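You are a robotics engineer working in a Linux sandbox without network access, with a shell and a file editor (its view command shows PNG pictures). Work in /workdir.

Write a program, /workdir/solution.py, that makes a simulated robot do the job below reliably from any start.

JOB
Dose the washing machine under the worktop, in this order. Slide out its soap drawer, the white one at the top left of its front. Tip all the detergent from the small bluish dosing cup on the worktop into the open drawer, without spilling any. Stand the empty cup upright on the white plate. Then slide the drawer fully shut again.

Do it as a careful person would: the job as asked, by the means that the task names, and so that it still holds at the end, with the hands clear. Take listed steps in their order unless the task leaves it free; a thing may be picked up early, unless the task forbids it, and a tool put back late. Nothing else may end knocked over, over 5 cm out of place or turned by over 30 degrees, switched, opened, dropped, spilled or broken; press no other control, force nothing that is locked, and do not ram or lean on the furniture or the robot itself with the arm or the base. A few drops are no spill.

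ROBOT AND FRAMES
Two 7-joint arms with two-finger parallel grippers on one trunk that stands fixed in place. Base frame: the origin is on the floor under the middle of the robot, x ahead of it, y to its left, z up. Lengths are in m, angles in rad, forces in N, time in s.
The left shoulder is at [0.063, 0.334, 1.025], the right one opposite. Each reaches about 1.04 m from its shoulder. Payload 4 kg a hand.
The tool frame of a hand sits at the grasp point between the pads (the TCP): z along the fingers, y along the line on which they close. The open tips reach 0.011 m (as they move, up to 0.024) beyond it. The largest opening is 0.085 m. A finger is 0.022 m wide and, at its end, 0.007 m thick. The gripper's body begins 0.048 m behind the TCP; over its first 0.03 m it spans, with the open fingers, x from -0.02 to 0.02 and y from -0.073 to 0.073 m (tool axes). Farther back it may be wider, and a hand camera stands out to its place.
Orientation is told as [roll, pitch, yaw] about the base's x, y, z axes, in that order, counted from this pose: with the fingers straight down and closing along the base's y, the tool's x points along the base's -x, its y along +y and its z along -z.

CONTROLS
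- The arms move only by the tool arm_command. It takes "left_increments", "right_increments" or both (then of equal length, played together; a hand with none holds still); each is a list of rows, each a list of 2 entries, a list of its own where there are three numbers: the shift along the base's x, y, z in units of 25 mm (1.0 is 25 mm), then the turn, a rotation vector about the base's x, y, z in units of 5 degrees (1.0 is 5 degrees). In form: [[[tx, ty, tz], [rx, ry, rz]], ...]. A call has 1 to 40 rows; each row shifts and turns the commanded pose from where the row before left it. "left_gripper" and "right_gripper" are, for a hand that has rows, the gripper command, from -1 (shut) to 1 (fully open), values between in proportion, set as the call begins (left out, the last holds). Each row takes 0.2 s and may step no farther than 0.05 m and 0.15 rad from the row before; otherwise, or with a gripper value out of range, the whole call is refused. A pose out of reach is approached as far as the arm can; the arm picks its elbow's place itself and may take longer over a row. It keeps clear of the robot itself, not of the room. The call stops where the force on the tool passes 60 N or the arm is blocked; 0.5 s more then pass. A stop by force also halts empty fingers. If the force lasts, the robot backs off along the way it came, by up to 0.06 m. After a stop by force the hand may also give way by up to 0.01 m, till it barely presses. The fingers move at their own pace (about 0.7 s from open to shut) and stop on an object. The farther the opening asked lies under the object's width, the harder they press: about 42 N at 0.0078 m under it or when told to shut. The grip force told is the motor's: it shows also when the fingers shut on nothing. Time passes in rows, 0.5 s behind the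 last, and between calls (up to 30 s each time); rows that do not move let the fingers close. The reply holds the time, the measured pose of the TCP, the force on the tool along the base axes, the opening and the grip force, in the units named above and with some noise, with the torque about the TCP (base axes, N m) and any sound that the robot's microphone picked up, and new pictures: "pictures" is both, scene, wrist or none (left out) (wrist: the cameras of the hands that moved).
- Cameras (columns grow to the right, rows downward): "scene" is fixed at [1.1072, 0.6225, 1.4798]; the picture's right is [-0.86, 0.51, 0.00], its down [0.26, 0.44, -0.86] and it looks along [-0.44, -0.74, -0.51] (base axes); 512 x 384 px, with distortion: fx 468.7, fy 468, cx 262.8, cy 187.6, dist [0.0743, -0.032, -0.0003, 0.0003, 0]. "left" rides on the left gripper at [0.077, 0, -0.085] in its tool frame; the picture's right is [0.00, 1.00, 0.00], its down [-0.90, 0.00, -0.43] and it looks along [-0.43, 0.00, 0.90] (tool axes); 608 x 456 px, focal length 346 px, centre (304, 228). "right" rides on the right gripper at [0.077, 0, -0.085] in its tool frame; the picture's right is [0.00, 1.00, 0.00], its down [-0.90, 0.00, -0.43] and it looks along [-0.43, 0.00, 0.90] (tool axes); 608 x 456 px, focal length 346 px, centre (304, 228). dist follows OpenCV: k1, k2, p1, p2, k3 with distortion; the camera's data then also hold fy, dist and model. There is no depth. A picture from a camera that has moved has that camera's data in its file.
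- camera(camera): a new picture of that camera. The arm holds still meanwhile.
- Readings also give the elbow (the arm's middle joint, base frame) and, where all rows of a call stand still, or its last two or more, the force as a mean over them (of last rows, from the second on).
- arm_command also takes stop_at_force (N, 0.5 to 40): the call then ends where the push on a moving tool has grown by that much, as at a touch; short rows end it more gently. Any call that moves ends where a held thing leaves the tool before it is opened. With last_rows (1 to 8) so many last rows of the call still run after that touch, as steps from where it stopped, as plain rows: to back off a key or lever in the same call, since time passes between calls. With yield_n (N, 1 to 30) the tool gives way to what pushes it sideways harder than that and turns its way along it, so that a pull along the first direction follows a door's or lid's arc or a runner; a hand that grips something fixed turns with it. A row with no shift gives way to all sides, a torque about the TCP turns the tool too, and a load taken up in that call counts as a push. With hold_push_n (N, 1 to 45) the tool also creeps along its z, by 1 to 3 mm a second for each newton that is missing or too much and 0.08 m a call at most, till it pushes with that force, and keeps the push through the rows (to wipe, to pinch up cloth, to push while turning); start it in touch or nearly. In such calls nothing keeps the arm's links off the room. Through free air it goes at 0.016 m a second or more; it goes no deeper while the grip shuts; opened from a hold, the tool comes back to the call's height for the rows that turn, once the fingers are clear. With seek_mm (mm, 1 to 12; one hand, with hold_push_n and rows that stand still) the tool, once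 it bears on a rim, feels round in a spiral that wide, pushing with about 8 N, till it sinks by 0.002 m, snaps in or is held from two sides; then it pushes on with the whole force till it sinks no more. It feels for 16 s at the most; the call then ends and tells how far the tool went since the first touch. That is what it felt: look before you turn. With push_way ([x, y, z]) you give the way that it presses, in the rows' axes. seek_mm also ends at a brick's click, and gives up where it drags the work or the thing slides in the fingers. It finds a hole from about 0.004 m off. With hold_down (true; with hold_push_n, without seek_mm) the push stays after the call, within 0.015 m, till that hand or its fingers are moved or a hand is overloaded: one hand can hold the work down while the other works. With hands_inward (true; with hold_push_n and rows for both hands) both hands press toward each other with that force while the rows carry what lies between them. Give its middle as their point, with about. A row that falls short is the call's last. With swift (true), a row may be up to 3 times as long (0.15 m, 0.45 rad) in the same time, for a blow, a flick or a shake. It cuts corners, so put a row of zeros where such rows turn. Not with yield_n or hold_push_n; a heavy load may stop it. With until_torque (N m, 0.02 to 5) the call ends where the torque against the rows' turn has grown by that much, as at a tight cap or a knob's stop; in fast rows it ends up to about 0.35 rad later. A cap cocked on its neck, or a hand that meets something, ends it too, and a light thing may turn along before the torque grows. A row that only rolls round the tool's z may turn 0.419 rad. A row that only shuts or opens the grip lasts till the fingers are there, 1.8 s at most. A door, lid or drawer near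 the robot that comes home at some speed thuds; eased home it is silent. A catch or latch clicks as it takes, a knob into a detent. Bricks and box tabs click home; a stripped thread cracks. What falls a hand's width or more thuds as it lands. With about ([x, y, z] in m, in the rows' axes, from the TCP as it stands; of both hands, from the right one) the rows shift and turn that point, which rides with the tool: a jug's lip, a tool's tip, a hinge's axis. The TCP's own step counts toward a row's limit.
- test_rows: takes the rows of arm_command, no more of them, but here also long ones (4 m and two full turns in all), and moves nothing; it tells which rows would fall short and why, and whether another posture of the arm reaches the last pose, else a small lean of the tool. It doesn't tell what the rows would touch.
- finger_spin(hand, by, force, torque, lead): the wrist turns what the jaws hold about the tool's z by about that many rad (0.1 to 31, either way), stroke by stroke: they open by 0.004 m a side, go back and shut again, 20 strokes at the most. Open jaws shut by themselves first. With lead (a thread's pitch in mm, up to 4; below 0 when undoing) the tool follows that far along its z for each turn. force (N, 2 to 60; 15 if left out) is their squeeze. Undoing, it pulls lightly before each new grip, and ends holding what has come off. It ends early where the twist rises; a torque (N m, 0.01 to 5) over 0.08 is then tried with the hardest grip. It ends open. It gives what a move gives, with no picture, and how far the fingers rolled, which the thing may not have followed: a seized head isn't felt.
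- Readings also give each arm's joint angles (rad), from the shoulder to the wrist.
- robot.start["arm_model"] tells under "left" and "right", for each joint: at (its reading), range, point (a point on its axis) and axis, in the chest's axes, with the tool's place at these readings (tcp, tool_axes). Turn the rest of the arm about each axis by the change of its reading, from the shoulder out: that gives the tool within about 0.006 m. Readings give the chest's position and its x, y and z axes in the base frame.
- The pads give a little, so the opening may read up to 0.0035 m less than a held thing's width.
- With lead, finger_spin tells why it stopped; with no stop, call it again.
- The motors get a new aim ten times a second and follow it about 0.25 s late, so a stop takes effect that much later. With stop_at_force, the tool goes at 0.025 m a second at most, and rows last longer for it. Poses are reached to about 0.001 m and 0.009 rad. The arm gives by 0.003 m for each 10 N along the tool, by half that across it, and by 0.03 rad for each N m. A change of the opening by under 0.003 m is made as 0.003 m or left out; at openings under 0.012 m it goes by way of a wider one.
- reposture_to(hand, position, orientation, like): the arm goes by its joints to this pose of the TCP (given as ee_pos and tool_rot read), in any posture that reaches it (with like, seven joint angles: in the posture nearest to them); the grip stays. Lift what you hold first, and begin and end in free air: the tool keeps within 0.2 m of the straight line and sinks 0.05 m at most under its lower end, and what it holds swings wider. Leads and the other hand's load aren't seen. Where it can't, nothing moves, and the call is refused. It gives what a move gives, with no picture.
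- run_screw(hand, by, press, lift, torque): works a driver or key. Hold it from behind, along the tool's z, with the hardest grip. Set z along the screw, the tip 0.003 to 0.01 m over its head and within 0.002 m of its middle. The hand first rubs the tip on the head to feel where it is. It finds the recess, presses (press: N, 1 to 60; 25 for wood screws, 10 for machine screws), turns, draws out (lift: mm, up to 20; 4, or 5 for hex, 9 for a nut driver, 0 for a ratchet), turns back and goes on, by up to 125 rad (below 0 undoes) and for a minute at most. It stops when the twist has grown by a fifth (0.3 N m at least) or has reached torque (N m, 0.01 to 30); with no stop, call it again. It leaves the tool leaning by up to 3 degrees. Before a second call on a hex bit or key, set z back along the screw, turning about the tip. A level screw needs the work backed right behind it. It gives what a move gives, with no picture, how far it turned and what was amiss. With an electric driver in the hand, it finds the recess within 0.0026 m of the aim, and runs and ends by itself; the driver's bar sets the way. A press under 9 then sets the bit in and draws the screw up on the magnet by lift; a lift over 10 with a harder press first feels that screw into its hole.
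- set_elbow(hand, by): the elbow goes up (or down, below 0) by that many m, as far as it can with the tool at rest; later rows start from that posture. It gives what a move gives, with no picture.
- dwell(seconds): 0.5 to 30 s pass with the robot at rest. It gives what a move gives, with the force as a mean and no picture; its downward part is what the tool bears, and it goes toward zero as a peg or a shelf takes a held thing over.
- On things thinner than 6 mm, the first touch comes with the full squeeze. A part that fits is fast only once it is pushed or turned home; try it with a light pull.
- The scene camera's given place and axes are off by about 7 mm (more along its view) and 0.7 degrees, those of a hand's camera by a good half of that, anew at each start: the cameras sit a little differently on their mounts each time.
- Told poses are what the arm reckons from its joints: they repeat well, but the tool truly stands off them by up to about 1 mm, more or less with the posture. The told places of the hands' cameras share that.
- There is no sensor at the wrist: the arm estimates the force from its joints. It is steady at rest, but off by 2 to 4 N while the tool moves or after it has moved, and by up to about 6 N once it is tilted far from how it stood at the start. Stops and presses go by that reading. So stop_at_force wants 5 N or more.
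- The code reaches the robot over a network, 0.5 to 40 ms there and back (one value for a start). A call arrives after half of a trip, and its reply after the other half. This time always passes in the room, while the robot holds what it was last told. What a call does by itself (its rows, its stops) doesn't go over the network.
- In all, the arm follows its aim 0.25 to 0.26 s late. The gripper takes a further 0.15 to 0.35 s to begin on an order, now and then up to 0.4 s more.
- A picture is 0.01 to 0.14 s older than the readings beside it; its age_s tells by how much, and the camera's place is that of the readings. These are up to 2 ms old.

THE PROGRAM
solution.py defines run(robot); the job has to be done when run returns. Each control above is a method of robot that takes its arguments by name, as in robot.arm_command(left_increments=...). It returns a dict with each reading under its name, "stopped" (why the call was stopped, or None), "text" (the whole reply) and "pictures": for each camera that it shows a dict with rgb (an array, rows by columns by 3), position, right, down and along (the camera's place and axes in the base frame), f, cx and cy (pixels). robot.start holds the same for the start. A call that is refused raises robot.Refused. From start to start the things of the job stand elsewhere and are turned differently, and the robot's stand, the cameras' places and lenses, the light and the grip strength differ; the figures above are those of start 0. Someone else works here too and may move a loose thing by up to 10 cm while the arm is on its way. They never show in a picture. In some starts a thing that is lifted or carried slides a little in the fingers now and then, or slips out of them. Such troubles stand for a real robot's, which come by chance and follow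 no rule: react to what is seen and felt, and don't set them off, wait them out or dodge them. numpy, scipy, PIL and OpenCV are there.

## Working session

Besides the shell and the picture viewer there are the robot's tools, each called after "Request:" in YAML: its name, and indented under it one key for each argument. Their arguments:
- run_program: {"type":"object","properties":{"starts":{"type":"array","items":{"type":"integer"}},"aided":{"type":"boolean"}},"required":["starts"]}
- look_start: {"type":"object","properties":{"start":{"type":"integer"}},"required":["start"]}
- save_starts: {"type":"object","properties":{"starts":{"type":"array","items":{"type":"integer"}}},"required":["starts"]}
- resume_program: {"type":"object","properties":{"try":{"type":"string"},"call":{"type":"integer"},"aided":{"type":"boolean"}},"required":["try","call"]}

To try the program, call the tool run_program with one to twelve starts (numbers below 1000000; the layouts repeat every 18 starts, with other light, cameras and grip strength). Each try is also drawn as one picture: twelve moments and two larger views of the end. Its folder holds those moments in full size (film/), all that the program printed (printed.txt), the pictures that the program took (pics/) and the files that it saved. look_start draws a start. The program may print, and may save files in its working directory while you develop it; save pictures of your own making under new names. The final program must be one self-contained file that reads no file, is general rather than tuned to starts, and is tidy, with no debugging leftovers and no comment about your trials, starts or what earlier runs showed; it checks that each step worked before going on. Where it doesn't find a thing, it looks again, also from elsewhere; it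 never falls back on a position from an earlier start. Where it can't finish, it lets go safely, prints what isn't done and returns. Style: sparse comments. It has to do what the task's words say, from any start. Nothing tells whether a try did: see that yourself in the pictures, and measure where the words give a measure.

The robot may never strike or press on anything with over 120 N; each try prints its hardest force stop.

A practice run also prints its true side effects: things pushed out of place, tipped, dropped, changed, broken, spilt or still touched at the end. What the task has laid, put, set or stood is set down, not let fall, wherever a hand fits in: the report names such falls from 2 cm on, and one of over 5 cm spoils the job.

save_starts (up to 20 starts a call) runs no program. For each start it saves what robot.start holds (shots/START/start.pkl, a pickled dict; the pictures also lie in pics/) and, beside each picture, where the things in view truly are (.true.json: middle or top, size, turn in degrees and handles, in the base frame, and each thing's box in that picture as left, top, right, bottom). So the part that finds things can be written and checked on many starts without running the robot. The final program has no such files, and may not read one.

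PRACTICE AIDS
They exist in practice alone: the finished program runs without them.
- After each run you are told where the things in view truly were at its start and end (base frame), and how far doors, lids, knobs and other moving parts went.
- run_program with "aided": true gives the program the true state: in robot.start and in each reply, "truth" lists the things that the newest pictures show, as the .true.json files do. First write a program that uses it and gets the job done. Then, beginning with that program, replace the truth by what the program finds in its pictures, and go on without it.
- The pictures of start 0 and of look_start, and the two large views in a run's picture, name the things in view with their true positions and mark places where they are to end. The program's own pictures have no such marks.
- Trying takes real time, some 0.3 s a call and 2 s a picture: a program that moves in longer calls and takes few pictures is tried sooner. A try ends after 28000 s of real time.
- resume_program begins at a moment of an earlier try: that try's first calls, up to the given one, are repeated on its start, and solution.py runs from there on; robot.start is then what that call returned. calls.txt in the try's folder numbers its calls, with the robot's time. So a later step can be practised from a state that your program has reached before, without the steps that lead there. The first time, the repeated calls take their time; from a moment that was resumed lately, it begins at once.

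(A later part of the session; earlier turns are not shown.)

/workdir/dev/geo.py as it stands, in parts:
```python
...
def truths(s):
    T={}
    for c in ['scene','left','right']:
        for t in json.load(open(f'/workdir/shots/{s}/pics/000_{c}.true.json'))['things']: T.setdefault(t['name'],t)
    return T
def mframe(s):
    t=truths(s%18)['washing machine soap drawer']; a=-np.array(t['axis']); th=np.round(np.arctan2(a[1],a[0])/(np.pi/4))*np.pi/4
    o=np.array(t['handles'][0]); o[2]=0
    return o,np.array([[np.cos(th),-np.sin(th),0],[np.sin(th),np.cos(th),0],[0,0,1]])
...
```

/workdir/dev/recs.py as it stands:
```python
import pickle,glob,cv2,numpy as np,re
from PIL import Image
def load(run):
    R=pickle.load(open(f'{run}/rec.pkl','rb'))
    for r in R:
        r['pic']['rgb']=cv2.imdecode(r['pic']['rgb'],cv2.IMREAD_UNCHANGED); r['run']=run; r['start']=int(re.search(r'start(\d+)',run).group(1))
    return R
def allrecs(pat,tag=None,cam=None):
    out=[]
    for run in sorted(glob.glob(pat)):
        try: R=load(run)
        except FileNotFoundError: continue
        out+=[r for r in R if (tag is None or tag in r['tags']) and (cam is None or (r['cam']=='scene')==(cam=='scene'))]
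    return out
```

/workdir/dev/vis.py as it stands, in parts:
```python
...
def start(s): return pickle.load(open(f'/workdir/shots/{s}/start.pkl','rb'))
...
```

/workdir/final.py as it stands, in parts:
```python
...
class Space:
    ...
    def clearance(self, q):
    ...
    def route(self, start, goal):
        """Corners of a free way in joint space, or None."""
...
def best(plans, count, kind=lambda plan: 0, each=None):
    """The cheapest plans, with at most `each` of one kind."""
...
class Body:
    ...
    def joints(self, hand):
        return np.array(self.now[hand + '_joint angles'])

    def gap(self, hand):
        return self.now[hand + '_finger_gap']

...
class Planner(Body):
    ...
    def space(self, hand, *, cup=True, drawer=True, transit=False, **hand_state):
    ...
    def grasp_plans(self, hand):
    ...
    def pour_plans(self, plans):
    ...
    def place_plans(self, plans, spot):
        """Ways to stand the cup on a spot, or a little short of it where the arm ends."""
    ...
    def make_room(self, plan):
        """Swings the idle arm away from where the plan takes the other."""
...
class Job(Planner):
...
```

```bash
cd /workdir && cat > dev/lg.sh <<'EOF'
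# usage: lg.sh run from-pattern nlines
sed -n "/$2/,\$p" /workdir/runs/$1/log.txt | grep -v " rep " | sed -E 's/ F \[[^]]*\]//; s/ +/ /g; s/ picture / pic /' | cut -c1-${4:-150} | awk '/^ #/{printf "%s",$0;next}{printf "\n%s",$0}' | head -$3; echo
EOF
bash dev/lg.sh 013_start1 "FAULT cup" 50; echo; bash dev/lg.sh 013_start4 "FAULT left" 34
```

```text
 # FAULT cup (0, 0.1, 1)
30 take_cup pic left # find_detergent 0.4791 [ 0.1333 -0.1772 0.9 ] # find_glass 0.1463 [ 0.1347 -0.0542 0.9 ] # find_glass 0.8201 [ 0.1277 -0.1724 0.9 ]
31 take_cup arm l t 72.0 p [ 0.0375 -0.0648 1.0104] gap 0.0851 0.0 q [ 0.36 0.6 -0.21 1.9 0.38 -0.53 -0.12] 
33 take_cup pic left # find_detergent 0.5645 [ 0.1288 -0.1711 0.9 ] # find_glass 0.8333 [ 0.1279 -0.171 0.9 ]
34 take_cup arm l t 84.0 p [ 0.0777 -0.1713 0.9765] gap 0.0851 0.1 q [ 0.44 0.75 -0.49 1.83 -0.26 -0.61 0.51] 
35 take_cup pic left # find_detergent 0.5742 [ 0.131 -0.1707 0.9 ] # find_glass 0.824 [ 0.1281 -0.1706 0.9 ]
36 take_cup arm l t 86.0 p [ 0.1244 -0.1703 0.9356] gap 0.0851 0.1 q [ 0.47 0.91 -0.48 1.68 -0.23 -0.61 0.55] 
37 take_cup pic left # find_detergent 0.5524 [ 0.1331 -0.1707 0.9 ] # find_glass 0.8156 [ 0.1311 -0.1706 0.9 ]
38 take_cup arm l t 87.5 p [ 0.1243 -0.1699 0.9356] gap 0.0497 32.9 q [ 0.46 0.91 -0.48 1.68 -0.23 -0.61 0.54] 
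39 measure_level pic left # find_level 0.033
40 lift arm l t 89.5 p [ 0.124 -0.1708 0.9817] gap 0.0497 33.3 q [ 0.48 0.81 -0.46 1.66 -0.3 -0.5 0.56] 
41 measure_level pic left # find_level 0.033
42 dose arm l t 95.2 p [-0.0705 0.0416 0.9797] gap 0.0493 31.5 q [-0.69 1.12 -1.27 1.89 0.73 -0.02 0.47] 
43 measure_level pic left # find_level 0.038
44 pour arm l t 98.7 p [-0.0945 0.0093 0.8717] gap 0.0493 31.0 q [-0.6 1.21 -0.98 2.04 0.75 -0.36 0.59] 
45 pour arm l t 107.2 p [-0.0994 0.0034 0.8796] gap 0.0493 30.3 q [-0.56 1.43 -1.3 1.4 0.23 0.87 0.12] 
46 pour arm l t 112.7 p [-0.0841 0.0246 0.8962] gap 0.0493 30.0 q [-0.36 1.62 -1.24 0.82 -0.1 1.49 -0.36] 
47 pour dwe l t 118.2 p [-0.0841 0.0247 0.8963] gap 0.0493 30.6 q [-0.36 1.62 -1.24 0.82 -0.1 1.49 -0.36] 
48 pour arm l t 125.5 p [-0.0945 0.0088 0.8729] gap 0.0493 31.0 q [-0.6 1.21 -0.99 2.04 0.74 -0.35 0.59] 
49 pour arm l t 127.9 p [-0.0704 0.0409 0.9809] gap 0.0493 30.4 q [-0.69 1.12 -1.27 1.89 0.74 -0.02 0.47] 
50 dose pic scene # find_plate 0.0 [ 0.0523 -0.4388 0.905 ] # FAULT plate (0, -0.1, 2)
51 carry_to arm l t 134.1 p [ 0.2819 -0.124 0.9762] gap 0.0493 30.3 q [ 0.57 1.09 -0.29 0.93 0.02 -0.04 0.26] left hand out of reach, approached as fa
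52 dose arm l t 141.6 p [-0.0711 0.0409 0.9761] gap 0.0493 29.9 q [-0.68 1.12 -1.26 1.89 0.8 -0.03 0.41] 
53 pour arm l t 144.7 p [-0.0948 0.0084 0.8722] gap 0.0493 29.7 q [-0.58 1.19 -0.96 2.04 0.79 -0.38 0.54] 
54 pour arm l t 153.4 p [-0.0991 0.0027 0.8791] gap 0.0493 30.0 q [-0.57 1.45 -1.33 1.41 0.28 0.87 0.09] 
55 pour arm l t 158.9 p [-0.0834 0.0236 0.8965] gap 0.0493 30.0 q [-0.36 1.64 -1.28 0.81 -0.07 1.49 -0.38] 
56 pour dwe l t 164.4 p [-0.0834 0.0239 0.8968] gap 0.0493 30.0 q [-0.36 1.63 -1.28 0.81 -0.07 1.49 -0.37] 
57 pour arm l t 171.7 p [-0.0939 0.0095 0.8732] gap 0.0493 30.4 q [-0.59 1.19 -0.97 2.04 0.78 -0.37 0.55] 
58 pour arm l t 173.8 p [-0.071 0.0409 0.9755] gap 0.0493 30.0 q [-0.68 1.12 -1.26 1.89 0.79 -0.02 0.42] 
59 dose pic scene # find_plate 0.0 [ 0.0523 -0.4388 0.905 ]
60 carry_to arm l t 180.1 p [ 0.2803 -0.1227 0.975 ] gap 0.0493 29.8 q [ 0.31 1.3 -1. 0.8 0.61 0.22 0.38] left hand out of reach, approached as far as
61 dose arm l t 187.6 p [-0.0698 0.0402 0.975 ] gap 0.0493 29.9 q [-0.68 1.13 -1.26 1.89 0.77 -0.02 0.44] 
62 pour arm l t 190.7 p [-0.0949 0.0087 0.8726] gap 0.0493 29.6 q [-0.58 1.19 -0.96 2.04 0.8 -0.37 0.53] 
63 pour arm l t 199.2 p [-0.1006 0.0022 0.88 ] gap 0.0493 30.2 q [-0.57 1.46 -1.35 1.4 0.3 0.89 0.08] 
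64 pour arm l t 204.7 p [-0.0842 0.024 0.8977] gap 0.0493 29.4 q [-0.36 1.64 -1.3 0.81 -0.05 1.5 -0.39] 
65 pour dwe l t 210.2 p [-0.0843 0.0243 0.8976] gap 0.0493 29.4 q [-0.36 1.64 -1.3 0.81 -0.05 1.5 -0.38] 
66 pour arm l t 217.6 p [-0.095 0.0091 0.872 ] gap 0.0479 20.5 q [-0.59 1.2 -0.96 2.04 0.81 -0.37 0.53] 
67 pour arm l t 219.7 p [-0.07 0.0409 0.9761] gap 0.0479 20.3 q [-0.68 1.13 -1.26 1.89 0.82 -0.03 0.39] 
68 dose pic scene # find_plate 0.0 [ 0.0523 -0.4388 0.905 ]
69 carry_to arm l t 226.0 p [ 0.281 -0.1241 0.9757] gap 0.0479 20.4 q [ 0.58 1.09 -0.27 0.93 0.04 -0.03 0.22] left hand out of reach, approached as fa
70 dose arm l t 233.5 p [-0.0712 0.0415 0.9755] gap 0.0479 20.4 q [-0.69 1.12 -1.26 1.89 0.85 -0.02 0.36] 
71 pour arm l t 236.6 p [-0.0941 0.0081 0.8731] gap 0.0479 20.7 q [-0.57 1.17 -0.94 2.04 0.82 -0.39 0.5 ] 
72 pour arm l t 245.1 p [-0.0995 0.0012 0.8798] gap 0.0479 20.5 q [-0.57 1.47 -1.36 1.4 0.33 0.89 0.06] 
73 pour arm l t 250.6 p [-0.084 0.0232 0.8977] gap 0.0479 20.5 q [-0.36 1.65 -1.31 0.81 -0.03 1.49 -0.39] 
74 pour dwe l t 256.1 p [-0.0841 0.0234 0.8976] gap 0.0479 19.9 q [-0.36 1.65 -1.31 0.81 -0.03 1.49 -0.39] 
75 pour arm l t 263.4 p [-0.0936 0.0096 0.8726] gap 0.0479 20.4 q [-0.56 1.16 -0.93 2.03 0.86 -0.39 0.45] 
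76 pour arm l t 265.6 p [-0.0704 0.0396 0.9761] gap 0.0479 20.1 q [-0.68 1.12 -1.25 1.89 0.91 -0.03 0.3 ] 
77 dose pic scene # find_plate 0.8333 [ 0.3254 -0.0432 0.905 ]
78 carry_to arm l t 272.0 p [ 0.3018 -0.0392 0.9751] gap 0.0479 20.2 q [ 0.41 1.23 -0.57 0.7 0.44 0.14 0.14] left hand out of reach, approached as far
79 carry_to arm l t 276.6 p [ 0.1169 -0.2102 0.9757] gap 0.0479 20.5 q [ 0.89 0.74 0.06 1.7 -0.08 -0.47 0.03] 


 # FAULT left 1
59 dose arm r t 149.7 p [-0.0693 0.0384 0.9791] gap 0.0484 28.7 q [ 1.36 0.83 1.03 1.87 -0.36 -0.13 -0.47] 
60 pour arm r t 152.8 p [-0.0532 0.0008 0.8755] gap 0.0484 28.9 q [ 1.21 0.95 0.8 2.02 -0.4 -0.47 -0.51] 
61 pour arm r t 161.3 p [-0.0513 -0.0042 0.884 ] gap 0.0484 29.2 q [ 1.36 1.31 1.19 1.33 -0.05 0.84 -0.11] 
62 pour arm r t 166.9 p [-0.0622 0.0195 0.9046] gap 0.0484 28.3 q [1.19 1.58 1.16 0.72 0.27 1.49 0.36] 
63 pour dwe r t 172.4 p [-0.0623 0.0196 0.9046] gap 0.0484 28.6 q [1.19 1.58 1.16 0.72 0.27 1.49 0.36] 
64 pour arm r t 179.8 p [-0.0531 0.0007 0.8758] gap 0.0484 28.9 q [ 1.22 0.96 0.81 2.02 -0.37 -0.47 -0.54] 
65 pour arm r t 181.9 p [-0.0701 0.0376 0.9792] gap 0.0484 28.9 q [ 1.36 0.83 1.02 1.87 -0.4 -0.13 -0.42] 
66 dose pic scene # find_plate 0.8333 [0.146 0.174 0.905]
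67 carry_to arm r t 186.7 p [0.1438 0.1714 0.9785] gap 0.0481 27.2 q [ 0.68 1.02 0.65 1.11 -0.26 0.11 -0.34] 
68 measure_level pic right # find_level None
69 carry_to arm r t 187.8 p [0.1438 0.1716 0.9789] gap 0.0481 27.3 q [ 0.67 1.02 0.65 1.11 -0.26 0.11 -0.34] 
70 lower arm r t 189.1 p [0.1433 0.1712 0.9604] gap 0.0481 27.4 q [ 0.68 1.04 0.65 1.13 -0.27 0.08 -0.35] 
71 plate_stays pic right # find_plate 0.6486 [0.149 0.177 0.905]
72 touch arm r t 197.7 p [0.1435 0.1717 0.9256] gap 0.0481 27.8 q [ 0.68 1.09 0.65 1.14 -0.28 0.01 -0.36] 
73 touch arm r t 199.5 p [0.1436 0.1722 0.9256] gap 0.0481 27.9 q [ 0.68 1.09 0.65 1.14 -0.28 0.01 -0.36] 
74 lift arm r t 201.6 p [0.1432 0.1712 0.968 ] gap 0.0481 27.8 q [ 0.67 1.03 0.65 1.12 -0.26 0.1 -0.34] 
75 lift arm r t 202.8 p [0.1429 0.1714 0.9795] gap 0.0481 28.2 q [ 0.67 1.01 0.65 1.11 -0.26 0.12 -0.34] 
76 carry_to arm r t 203.7 p [0.1473 0.1747 0.9785] gap 0.0481 27.3 q [ 0.67 1.03 0.66 1.08 -0.26 0.14 -0.35] 
77 plate_stays pic right # find_plate 0.6976 [0.1478 0.1776 0.905 ]
78 lower arm r t 205.0 p [0.1468 0.1746 0.961 ] gap 0.0481 27.8 q [ 0.67 1.05 0.66 1.1 -0.27 0.1 -0.36] 
79 plate_stays pic right # find_plate 0.6647 [0.149 0.177 0.905]
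80 touch arm r t 214.2 p [0.1473 0.175 0.9256] gap 0.0481 27.3 q [ 0.67 1.1 0.66 1.11 -0.28 0.05 -0.37] stopped in row 40 (right hand): the force on t
81 touch arm r t 216.3 p [0.1471 0.175 0.9256] gap 0.0481 27.4 q [ 0.67 1.1 0.66 1.11 -0.28 0.05 -0.37] stopped in row 8 (right hand): the force on th
82 plate_stays pic right # find_plate 0.7286 [0.146 0.177 0.905]
83 let_go arm r t 217.8 p [0.1472 0.1749 0.9254] gap 0.0853 0.0 q [ 0.67 1.1 0.66 1.11 -0.28 0.05 -0.37] 
84 let_go arm r t 220.8 p [0.0866 0.1151 1.0007] gap 0.0853 0.0 q [ 0.84 0.86 0.73 1.43 -0.26 0. -0.35] 
85 check_stands pic right # find_plate 0.8065 [0.149 0.177 0.905] # find_glass 0.7171 [0.149 0.18 0.905]
86 check_stands arm r t 222.3 p [0.0865 0.1149 1.0505] gap 0.0853 0.0 q [ 0.85 0.79 0.76 1.37 -0.24 0.12 -0.33] 
87 shut_drawer arm r t 225.9 p [0.0865 0.1149 1.0503] gap 0.0 27.5 q [ 0.85 0.79 0.76 1.37 -0.24 0.12 -0.33] 
92 shut_drawer arm r t 236.4 p [-0.2149 0.0005 0.8028] gap 0.0 27.8 q [ 1.3 1.4 0.38 0.97 0.81 1.47 -0.72] 
93 shut_drawer arm r t 243.3 p [-0.0143 -0.0003 0.8029] gap 0.0 27.3 q [ 1.06 1.35 0.48 1.19 0.96 1.1 -0.78] 
94 touch arm r t 248.3 p [ 0.0006 -0.0004 0.8031] gap 0.0 27.3 q [ 1.04 1.35 0.49 1.19 0.97 1.08 -0.78] heard: click stopped in row 22 (right hand): t
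95 touch arm r t 250.6 p [ 0.0006 -0.0005 0.8032] gap 0.0 27.3 q [ 1.04 1.35 0.49 1.2 0.97 1.08 -0.78] stopped in row 8 (right hand): the force on the
```

```bash
cd /workdir && bash dev/lg.sh 013_start0 "FAULT plate" 60 125
```

```text
 # FAULT plate (0.1, 0, 2)
54 carry_to arm l t 125.5 p [ 0.1172 -0.1392 0.9822] gap 0.0531 42.0 q [ 0.23 0.88 -0.76 1.56 -0.34 -0.16 0.94] 
55 measure_level pic left # find_level None
56 carry_to arm l t 126.5 p [ 0.1169 -0.1391 0.9829] gap 0.0531 42.1 q [ 0.23 0.88 -0.76 1.56 -0.34 -0.16 0.94] 
57 lower arm l t 127.9 p [ 0.1171 -0.1391 0.9598] gap 0.0531 41.8 q [ 0.22 0.93 -0.78 1.58 -0.3 -0.21 0.94] 
58 touch arm l t 134.3 p [ 0.1168 -0.1394 0.9362] gap 0.0531 42.6 q [ 0.21 0.98 -0.8 1.59 -0.26 -0.26 0.95] stopped in row 29
59 touch arm l t 136.1 p [ 0.1167 -0.1394 0.9362] gap 0.0531 42.5 q [ 0.21 0.98 -0.8 1.59 -0.25 -0.26 0.94] stopped in row 7 
60 let_go arm l t 137.5 p [ 0.1166 -0.1394 0.9361] gap 0.0851 0.1 q [ 0.21 0.98 -0.8 1.59 -0.25 -0.26 0.94] 
61 let_go arm l t 140.4 p [ 0.0345 -0.1174 1.0115] gap 0.0851 0.2 q [ 0.01 0.75 -0.92 1.82 -0.26 -0.22 0.87] 
62 withdraw arm l t 141.1 p [ 0.0347 -0.1174 1.0115] gap 0.0851 0.0 q [ 0.01 0.75 -0.92 1.82 -0.26 -0.22 0.87] 
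63 withdraw arm l t 144.5 p [-0.0328 -0.0994 1.0115] gap 0.0851 0.1 q [-0.2 0.72 -1.06 2.02 -0.18 -0.28 0.84] 
64 withdraw arm l t 148.0 p [-0.0326 -0.0993 1.0822] gap 0.0851 0.1 q [-0.25 0.55 -1.1 1.92 -0.23 -0.07 0.78] 
65 pick_cup pic scene # find_plate 0.0 [ 0.0523 -0.4388 0.905 ]
71 take_cup pic right # find_glass 0.8333 [ 0.1202 -0.1387 0.9 ]
72 take_cup arm r t 162.9 p [ 0.0724 -0.1257 0.9769] gap 0.0851 0.0 q [ 1.15 0.92 0.62 1.47 0.73 1.23 -2.12] 
73 take_cup pic right # find_glass 0.8332 [ 0.1202 -0.139 0.9 ]
74 take_cup arm r t 164.9 p [ 0.1161 -0.137 0.935 ] gap 0.0851 0.0 q [ 1.09 0.97 0.64 1.54 0.77 1.08 -2.19] 
75 take_cup pic right # find_glass 0.6671 [ 0.1162 -0.137 0.9 ]
76 take_cup arm r t 166.5 p [ 0.1164 -0.137 0.9351] gap 0.0531 41.9 q [ 1.09 0.97 0.64 1.54 0.77 1.08 -2.19] 
77 measure_level pic right # find_level None
78 lift arm r t 168.5 p [ 0.1158 -0.1375 0.9805] gap 0.0531 41.7 q [ 1.1 0.89 0.65 1.53 0.78 1.13 -2.12] 
79 carry_to arm r t 176.3 p [0.2998 0.2658 0.9808] gap 0.0518 40.9 q [ 0.14 1.3 -0.62 0.52 1.17 0.28 -0.61] 
80 plate_stays pic right # find_plate 0.3084 [0.3933 0.5486 0.905 ]
81 plate_stays pic scene # find_plate 0.0 [ 0.0523 -0.4388 0.905 ]
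82 plate_stays pic right # find_plate 0.317 [0.4454 0.6216 0.905 ]
83 plate_stays pic scene # find_plate 0.821 [0.218 0.3 0.905]
84 carry_to arm r t 182.0 p [0.1161 0.0692 0.9805] gap 0.0518 40.9 q [ 1.05 0.99 0.64 1.28 0.91 0.77 -1.91] 
85 lower arm r t 183.3 p [0.1167 0.0696 0.9574] gap 0.0512 37.9 q [ 1.06 1.03 0.65 1.29 0.91 0.75 -1.95] 
86 touch arm r t 189.8 p [0.1164 0.0693 0.9348] gap 0.0512 37.6 q [ 1.05 1.06 0.64 1.3 0.94 0.74 -2.01] stopped in row 30 (ri
87 touch arm r t 191.6 p [0.1165 0.069 0.9346] gap 0.0512 37.8 q [ 1.06 1.06 0.65 1.3 0.94 0.73 -2.02] stopped in row 6 (righ
88 let_go arm r t 192.9 p [0.1165 0.069 0.9345] gap 0.0848 0.2 q [ 1.05 1.06 0.65 1.3 0.94 0.74 -2.01] 
89 let_go arm r t 195.9 p [0.0339 0.0467 1.0104] gap 0.0848 0.0 q [ 1.21 0.9 0.63 1.36 0.9 0.9 -1.93] 
90 withdraw arm r t 196.6 p [0.0343 0.0466 1.01 ] gap 0.0848 0.1 q [ 1.21 0.9 0.63 1.35 0.9 0.9 -1.93] 
91 withdraw arm r t 200.1 p [-0.0341 0.0283 1.0097] gap 0.0848 0.0 q [ 1.33 0.89 0.62 1.39 0.87 1. -1.97] 
92 withdraw arm r t 203.7 p [-0.0335 0.028 1.0802] gap 0.0848 0.0 q [ 1.32 0.79 0.62 1.32 0.86 1.09 -1.83] 
93 pick_cup pic scene # find_plate 0.8333 [0.218 0.3 0.905]
95 take_cup pic right # find_glass 0.8313 [0.1195 0.0695 0.9 ]
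96 take_cup arm r t 209.9 p [0.0757 0.0441 0.9764] gap 0.0848 0.1 q [ 1.14 0.81 0.7 1.62 1.13 0.44 -2.01] 
97 take_cup pic right # find_glass 0.7867 [0.1188 0.0701 0.9 ]
98 take_cup arm r t 211.9 p [0.1165 0.0684 0.9367] gap 0.0848 0.0 q [ 1.07 0.94 0.74 1.55 1.17 0.32 -2.09] 
99 take_cup pic right # find_glass 0.6125 [0.1228 0.0701 0.9 ]
100 take_cup arm r t 214.0 p [0.1161 0.0683 0.9367] gap 0.0525 42.0 q [ 1.07 0.94 0.74 1.55 1.17 0.32 -2.09] 
101 measure_level pic right # find_level None
102 lift arm r t 216.0 p [0.1167 0.068 0.9803] gap 0.0518 41.5 q [ 1.03 0.84 0.66 1.52 1.11 0.4 -1.93] 
103 carry_to arm r t 220.6 p [0.2159 0.2972 0.9804] gap 0.0518 41.7 q [ 0.33 1.26 -0.39 0.44 0.85 0.44 -0.55] 
104 plate_stays pic right # find_plate 0.6228 [0.225 0.274 0.905]
105 carry_to arm r t 222.2 p [0.2231 0.2706 0.9805] gap 0.0518 41.5 q [ 0.29 1.17 -0.3 0.65 0.89 0.34 -0.68] 
106 plate_stays pic right # find_plate 0.6874 [0.225 0.272 0.905]
107 lower arm r t 223.5 p [0.2231 0.2714 0.9638] gap 0.0518 41.6 q [ 0.3 1.18 -0.26 0.66 0.9 0.3 -0.72] 
108 plate_stays pic right # find_plate 0.7046 [0.224 0.267 0.905]
109 touch arm r t 229.7 p [0.2229 0.2715 0.9419] gap 0.0518 41.2 q [ 0.32 1.2 -0.2 0.69 0.9 0.26 -0.78] stopped in row 28 (ri
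110 touch arm r t 232.2 p [0.2233 0.2706 0.9419] gap 0.0518 41.4 q [ 0.32 1.2 -0.19 0.69 0.9 0.25 -0.78] stopped in row 10 (r
111 plate_stays pic right # find_plate 0.71 [0.227 0.27 0.905]
112 let_go arm r t 233.7 p [0.2233 0.2706 0.9415] gap 0.0851 0.1 q [ 0.32 1.2 -0.19 0.69 0.9 0.25 -0.78] 
113 let_go arm r t 236.6 p [0.1809 0.1973 1.0164] gap 0.0851 0.2 q [ 0.43 0.87 0.09 1.15 0.89 0.09 -1. ] 
114 check_stands pic right # find_plate 0.8044 [0.227 0.27 0.905] # find_glass 0.6 [0.2274 0.2788 0.905 ]
115 check_stands arm r t 238.1 p [0.1803 0.1963 1.0673] gap 0.0851 0.0 q [ 0.33 0.82 -0.13 1.08 0.87 0.24 -0.84] 
116 shut_drawer arm r t 241.2 p [0.1805 0.1971 1.0668] gap 0.0 30.1 q [ 0.33 0.82 -0.13 1.08 0.87 0.24 -0.84] 
121 shut_drawer arm r t 252.0 p [-0.2167 -0.0001 0.8035] gap 0.0 31.0 q [ 1.48 1.53 0.66 0.7 0.47 1.62 -2.11] 
122 shut_drawer arm r t 258.9 p [-0.0143 -0.0002 0.8042] gap 0.0 31.9 q [ 1.31 1.43 0.74 1.13 0.57 1.15 -2.16] 
```

```bash
cd /workdir && grep -E "^(51|78) " runs/013_start1/log.txt | cut -c120-400; grep -E " rep " runs/013_start1/log.txt | cut -c1-150 | tail -9; grep -E "carry_to" runs/012_start109/log.txt | cut -c1-150; grep -E " rep r" runs/012_start109/log.txt | cut -c1-150 | tail -12; ls runs/013_start1/film
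```

```text
02 -0.04  0.26]  left hand out of reach, approached as far as the arm can: ro
44  0.14  0.14]  left hand out of reach, approached as far as the arm can: ro
5 look_at rep r t 15.3 p [-0.1044 -0.1797  0.8891] F [ 0.   0.6 -0.6] gap 0.0851 0.0 q [ 0.65  0.71 -0.66  2.1   1.53  1.27 -0.19] ('like', 0.02)
6 look_at rep r t 17.4 p [-0.1532 -0.1425  0.9075] F [-0.6 -0.1 -0.4] gap 0.0851 0.1 q [ 0.61  0.64 -0.72  2.16  1.72  1.13 -0.69] ('like', 0.01)
9 open_drawer rep r t 25.4 p [-0.1034 -0.0564  0.8359] F [-0.8 -0.6  1.5] gap 0.05 0.1 q [ 0.81  0.98 -0.43  1.68  1.6   1.28  0.76] ('like', 0.02)
10 open_drawer rep r t 30.2 p [-0.0785 -0.0068  0.7784] F [-0.3 -1.  -0.3] gap 0.05 0.0 q [ 1.    1.33 -0.16  1.2   1.48  1.44  2.19] ('like', 0.02)
26 pick_cup rep l t 63.5 p [-0.2173  0.1217  1.1615] F [-1.8 -1.6  0.7] gap 0.0851 0.0 q [0.29 0.11 0.07 1.54 0.08 0.91 1.8 ] ('like', 0.0)
27 pick_cup rep l t 66.2 p [-0.0814  0.1959  1.2657] F [-0.  -2.3 -0.8] gap 0.0851 0.0 q [ 0.21  0.22 -0.01  1.47  0.15  0.32  1.09] ('like', 0.01)
28 pick_cup rep l t 68.9 p [-0.008   0.2089  1.4007] F [-2.2 -3.3 -0.8] gap 0.0851 0.0 q [ 0.1   0.34 -0.15  1.4   0.22 -0.27  0.41] ('like', 0.03)
29 pick_cup rep l t 71.1 p [ 0.0375 -0.0662  1.0098] F [-0.1  0.  -1.1] gap 0.0851 0.0 q [ 0.36  0.6  -0.21  1.9   0.37 -0.53 -0.12] ('like', 0.01)
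32 pick_cup rep l t 82.2 p [ 0.0388 -0.1726  1.0102] F [-1.1 -1.6 -1.2] gap 0.0851 0.0 q [ 0.4   0.63 -0.52  1.94 -0.29 -0.6   0.5 ] ('like', 0.01)
51 carry_to arm l t 124.3 p [ 0.3178 -0.0479  0.9937] F [ 2.7  0.4 -0.5] gap 0.052 41.7 q [ 0.52  1.22 -0.3   0.58 -0.23  0.19  0.55] 
53 carry_to arm l t 125.2 p [ 0.3172 -0.0466  0.9934] F [2.8 0.6 0.7] gap 0.052 41.5 q [ 0.51  1.22 -0.31  0.59 -0.23  0.19  0.56] 
55 carry_to arm l t 126.3 p [ 0.3193 -0.0578  0.9955] F [ 4.2  1.8 -1.3] gap 0.052 41.5 q [ 0.54  1.22 -0.28  0.59 -0.23  0.19  0.53] 
4 look_at rep r t 12.2 p [-0.2608 -0.0373  1.2831] F [ 2.7 -0.4  0.4] gap 0.0852 0.0 q [ 0.46  0.26 -0.8   1.24  0.72  0.99  1.19] ('like', 0.03)
5 look_at rep r t 15.3 p [-0.1518 -0.0666  0.9153] F [ 1.6  0.1 -0.4] gap 0.0852 0.1 q [ 0.81  0.75 -0.36  1.45  1.    1.17  0.36] ('like', 0.02)
8 open_drawer rep r t 22.6 p [-0.078  -0.0071  0.7777] F [ 2.8 -0.6 -0.3] gap 0.0504 0.0 q [ 1.13  1.32  0.11  1.19  1.27  1.27 -0.9 ] ('like', 0.02)
25 make_room rep r t 55.0 p [-0.0745 -0.0656  1.1096] F [ 3.9  0.8 -1.1] gap 0.0488 0.1 q [ 1.13  0.7   0.1   1.23  1.07  1.51 -0.49] ('like', 0.0)
26 make_room rep r t 57.2 p [ 0.06   -0.2529  1.2736] F [ 1.1 -1.5 -0.7] gap 0.0488 0.1 q [ 0.95  0.14  0.14  1.47  1.03  1.5  -0.27] ('like', 0.01)
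27 make_room rep r t 59.4 p [-0.1594 -0.263   1.1645] F [1.  0.1 0.6] gap 0.0488 0.1 q [ 1.08  0.08 -0.04  1.53  0.52  1.51 -0.49] ('like', 0.11)
28 make_room rep r t 61.6 p [-0.3793 -0.3832  1.1268] F [ 2.7 -0.7  0.3] gap 0.0488 0.2 q [ 1.18  0.   -0.22  1.6   0.    1.5  -0.7 ] ('like', 0.22)
70 shut_drawer rep r t 156.2 p [-0.2369 -0.5224  0.9462] F [ 1.6  0.9 -3.3] gap 0.0 35.4 q [ 0.96  0.7  -0.18  1.96  0.01  1.64 -0.42] ('like', 0.0)
71 shut_drawer rep r t 158.4 p [-0.2177 -0.3097  0.8314] F [ 2.8 -0.5 -2.6] gap 0.0 35.4 q [ 1.04  0.96 -0.28  1.53  0.52  1.57 -0.32] ('like', 0.01)
72 shut_drawer rep r t 160.5 p [-0.2643 -0.0954  0.7577] F [ 1.8 -1.3  0.7] gap 0.0 35.4 q [ 1.14  1.22 -0.33  1.1   0.99  1.49 -0.22] ('like', 0.04)
73 shut_drawer rep r t 162.6 p [-0.2167  0.0002  0.8839] F [ 3.7 -1.8 -2.5] gap 0.0 35.6 q [ 1.32  1.21  0.06  1.09  1.22  1.48 -0.73] ('like', 0.0)
00_0s.png
01_20s.png
02_44s.png
03_63s.png
04_88s.png
05_118s.png
06_128s.png
07_164s.png
08_188s.png
09_220s.png
10_266s.png
11_292s.png
```

View /workdir/runs/013_start1/film.png

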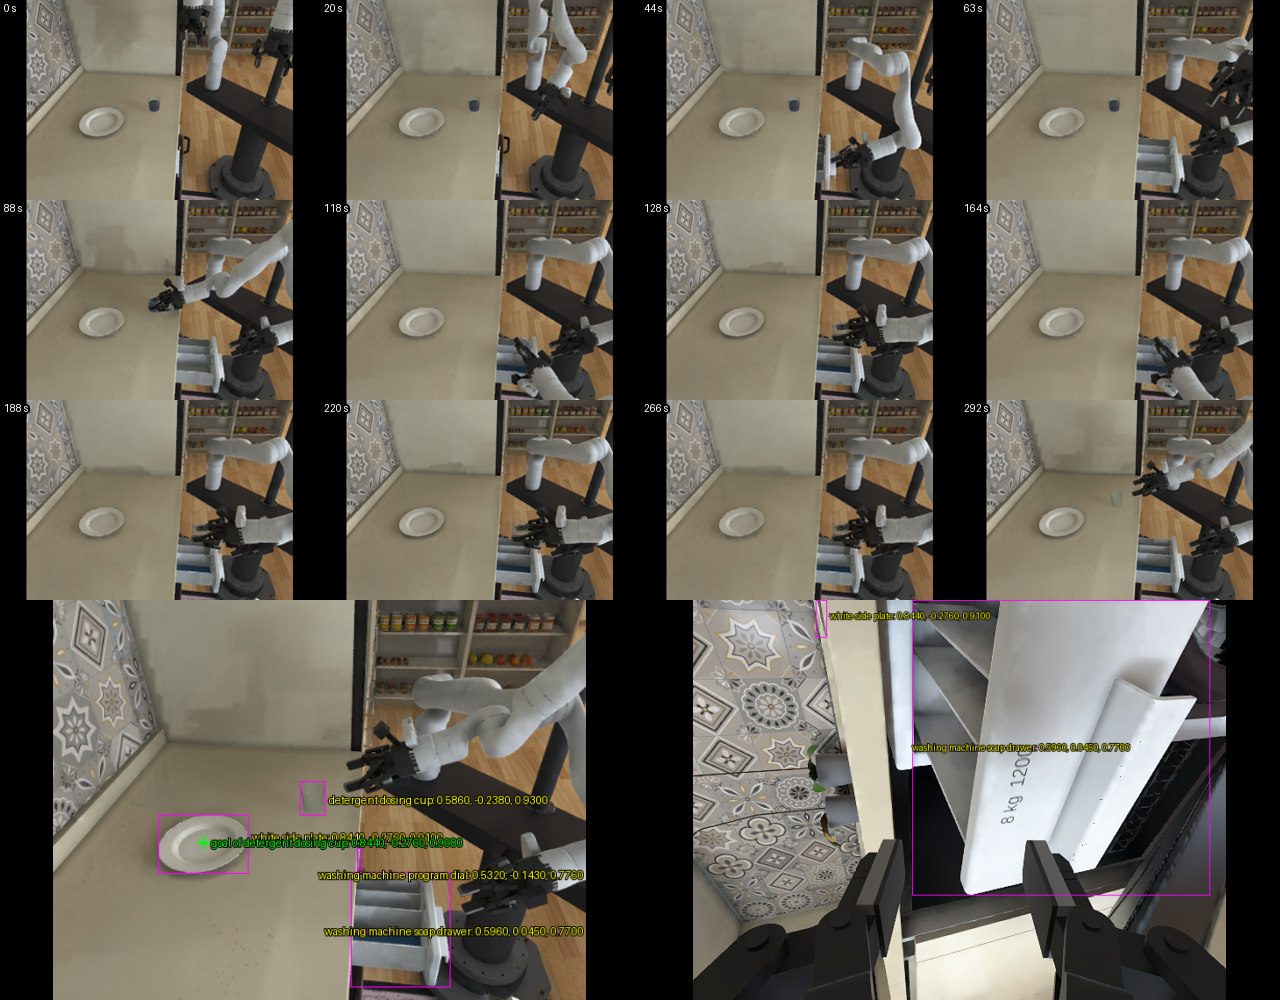

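```bash
cd /workdir && nproc && python - <<'EOF'
import sys,pickle; sys.path.insert(0,'/workdir/dev')
from geo import truths,mframe
import numpy as np
np.set_printoptions(precision=3,suppress=True,linewidth=200)
for s in range(18):
    o,M=mframe(s); T=truths(s); f=lambda n:((np.array(T[n]['centre'])-o)@M)[:2]
    d=pickle.load(open(f'shots/{s}/start.pkl','rb'))
    print(s,round(np.degrees(np.arctan2(M[1,0],M[0,0]))),'robot',(-o@M)[:2],'cup',f('detergent dosing cup'),'plate',f('white side plate'),'chest',d['chest position'][2],'L',d['left_ee_pos'],'R',d['right_ee_pos'])
EOF
cat > /tmp/t9.py <<'EOF'
import sys,pickle,time; sys.path.insert(0,'/workdir/dev')
exec(open('/workdir/final.py').read())
from recs import load
np.set_printoptions(precision=2,suppress=True,linewidth=200)
R=load('/workdir/runs/013_start1'); r=[r for r in R if 'pick_cup' in r['tags']][0]
class Rb: start=pickle.load(open('/workdir/runs/013_start1/end.pkl','rb'))['start']
j=Job(Rb); j.now=r['now']; j.sight.state=r['state']; j.opening=r['opening']; j.cup=r['cup']+[0,0.1,0]; j.plate=r['plate']
ways=[j.pour_plans(j.grasp_plans(h)) for h in j.arms]; plans=[p for w in ways for p in j.place_plans(w,j.plate)]
p=best(plans,1)[0]; print(p.hand,p.cost,j.joints('left'),j.joints('right'))
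def tv(hand,goal,pose=None):
    sp=j.space(hand,transit=True,gap=j.gap(hand)); t=time.time(); c=sp.route(j.joints(hand),goal); print(hand,goal,sp.clearance(np.array([j.joints(hand),goal]))*1e3,c,time.time()-t); return False
j.travel=tv; j.make_room(p)
EOF
python /tmp/t9.py
```

```text
2
0 -45 robot [-0.464 -0.407] cup [0.256 0.062] plate [0.225 0.273] chest 1.0249 L [0.3626, 0.0977, 1.1809] R [0.408, -0.2122, 1.1164]
1 -45 robot [-0.464 -0.458] cup [ 0.124 -0.174] plate [ 0.328 -0.057] chest 1.0247 L [0.3552, 0.1228, 1.1527] R [0.4019, -0.224, 1.1692]
2 0 robot [-0.564 -0.407] cup [ 0.083 -0.233] plate [0.153 0.357] chest 1.025 L [0.4351, 0.4515, 1.1163] R [0.3736, 0.0434, 1.1163]
3 0 robot [-0.564 -0.107] cup [ 0.055 -0.346] plate [0.266 0.192] chest 1.0248 L [0.3744, 0.2664, 1.1587] R [0.442, -0.124, 1.1163]
4 -45 robot [-0.564 -0.408] cup [ 0.28  -0.221] plate [0.148 0.178] chest 1.0248 L [0.3675, 0.0812, 1.2023] R [0.3078, -0.2158, 1.2282]
5 45 robot [-0.513  0.742] cup [0.062 0.08 ] plate [0.233 0.497] chest 1.0248 L [0.4211, 0.1842, 1.15] R [0.4088, -0.2113, 1.1642]
6 -90 robot [-0.514 -0.457] cup [ 0.341 -0.207] plate [0.207 0.246] chest 1.0248 L [0.3739, -0.0417, 1.2242] R [0.3174, -0.3332, 1.2244]
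7 -45 robot [-0.464 -0.458] cup [ 0.205 -0.245] plate [0.206 0.143] chest 1.0248 L [0.4351, 0.1484, 1.1162] R [0.4035, -0.2211, 1.1388]
8 -45 robot [-0.514 -0.507] cup [ 0.041 -0.246] plate [0.185 0.184] chest 1.0247 L [0.4243, 0.1772, 1.1408] R [0.4229, -0.1804, 1.1412]
9 -45 robot [-0.514 -0.158] cup [ 0.286 -0.037] plate [0.229 0.443] chest 1.0247 L [0.5437, -0.0029, 1.1156] R [0.3955, -0.4859, 1.1165]
10 -45 robot [-0.514 -0.408] cup [0.088 0.018] plate [0.209 0.3  ] chest 1.0248 L [0.3586, 0.114, 1.1931] R [0.3333, -0.1745, 1.1979]
11 -45 robot [-0.514 -0.457] cup [ 0.088 -0.198] plate [0.279 0.041] chest 1.0246 L [0.4363, 0.1464, 1.1161] R [0.3338, -0.1739, 1.1831]
12 0 robot [-0.564 -0.407] cup [ 0.173 -0.135] plate [0.12  0.383] chest 1.0247 L [0.3638, 0.4962, 1.1752] R [0.4598, 0.0054, 1.1457]
13 45 robot [-0.464  0.693] cup [0.206 0.037] plate [0.195 0.315] chest 1.0248 L [0.3572, 0.1185, 1.1979] R [0.4039, -0.2208, 1.1763]
14 -45 robot [-0.514 -0.457] cup [ 0.214 -0.088] plate [0.197 0.12 ] chest 1.0248 L [0.3647, 0.0938, 1.1842] R [0.3207, -0.196, 1.205]
15 0 robot [-0.564 -0.407] cup [ 0.247 -0.098] plate [0.168 0.163] chest 1.0251 L [0.3721, 0.3959, 1.1666] R [0.3752, 0.0276, 1.117]
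16 -90 robot [-0.514 -0.457] cup [ 0.083 -0.303] plate [ 0.099 -0.06 ] chest 1.0247 L [0.3748, -0.0341, 1.1366] R [0.3652, -0.4013, 1.1478]
17 45 robot [-0.464  0.693] cup [0.149 0.163] plate [0.218 0.464] chest 1.025 L [0.3536, 0.1283, 1.1951] R [0.332, -0.1767, 1.1771]
left 0.6560764125051259 [ 0.37 -0.    0.17  1.6   0.    1.5   2.5 ] [ 1.22  1.27 -0.19  1.    1.32  1.64  2.39]
right [2.6  0.   0.   1.6  0.   1.5  2.39] [30.86 50.82] None 0.5479469299316406
right [-2.4   0.    0.    1.6   0.    1.5   2.39] [30.86 54.94] None 0.633833646774292
right [-2.6   0.    0.    1.6   0.    1.5   2.39] [30.86 54.77] None 0.6278901100158691
right [ 0.6  -0.25  0.    1.6   0.    1.75  2.39] [30.86 45.35] None 0.5851805210113525
right [-2.4  -0.25  0.    1.6   0.    1.75  2.39] [30.86 50.28] None 0.5009276866912842
right [0.6  0.   0.   1.6  0.   1.5  2.39] [30.86 43.74] None 0.5614252090454102
```

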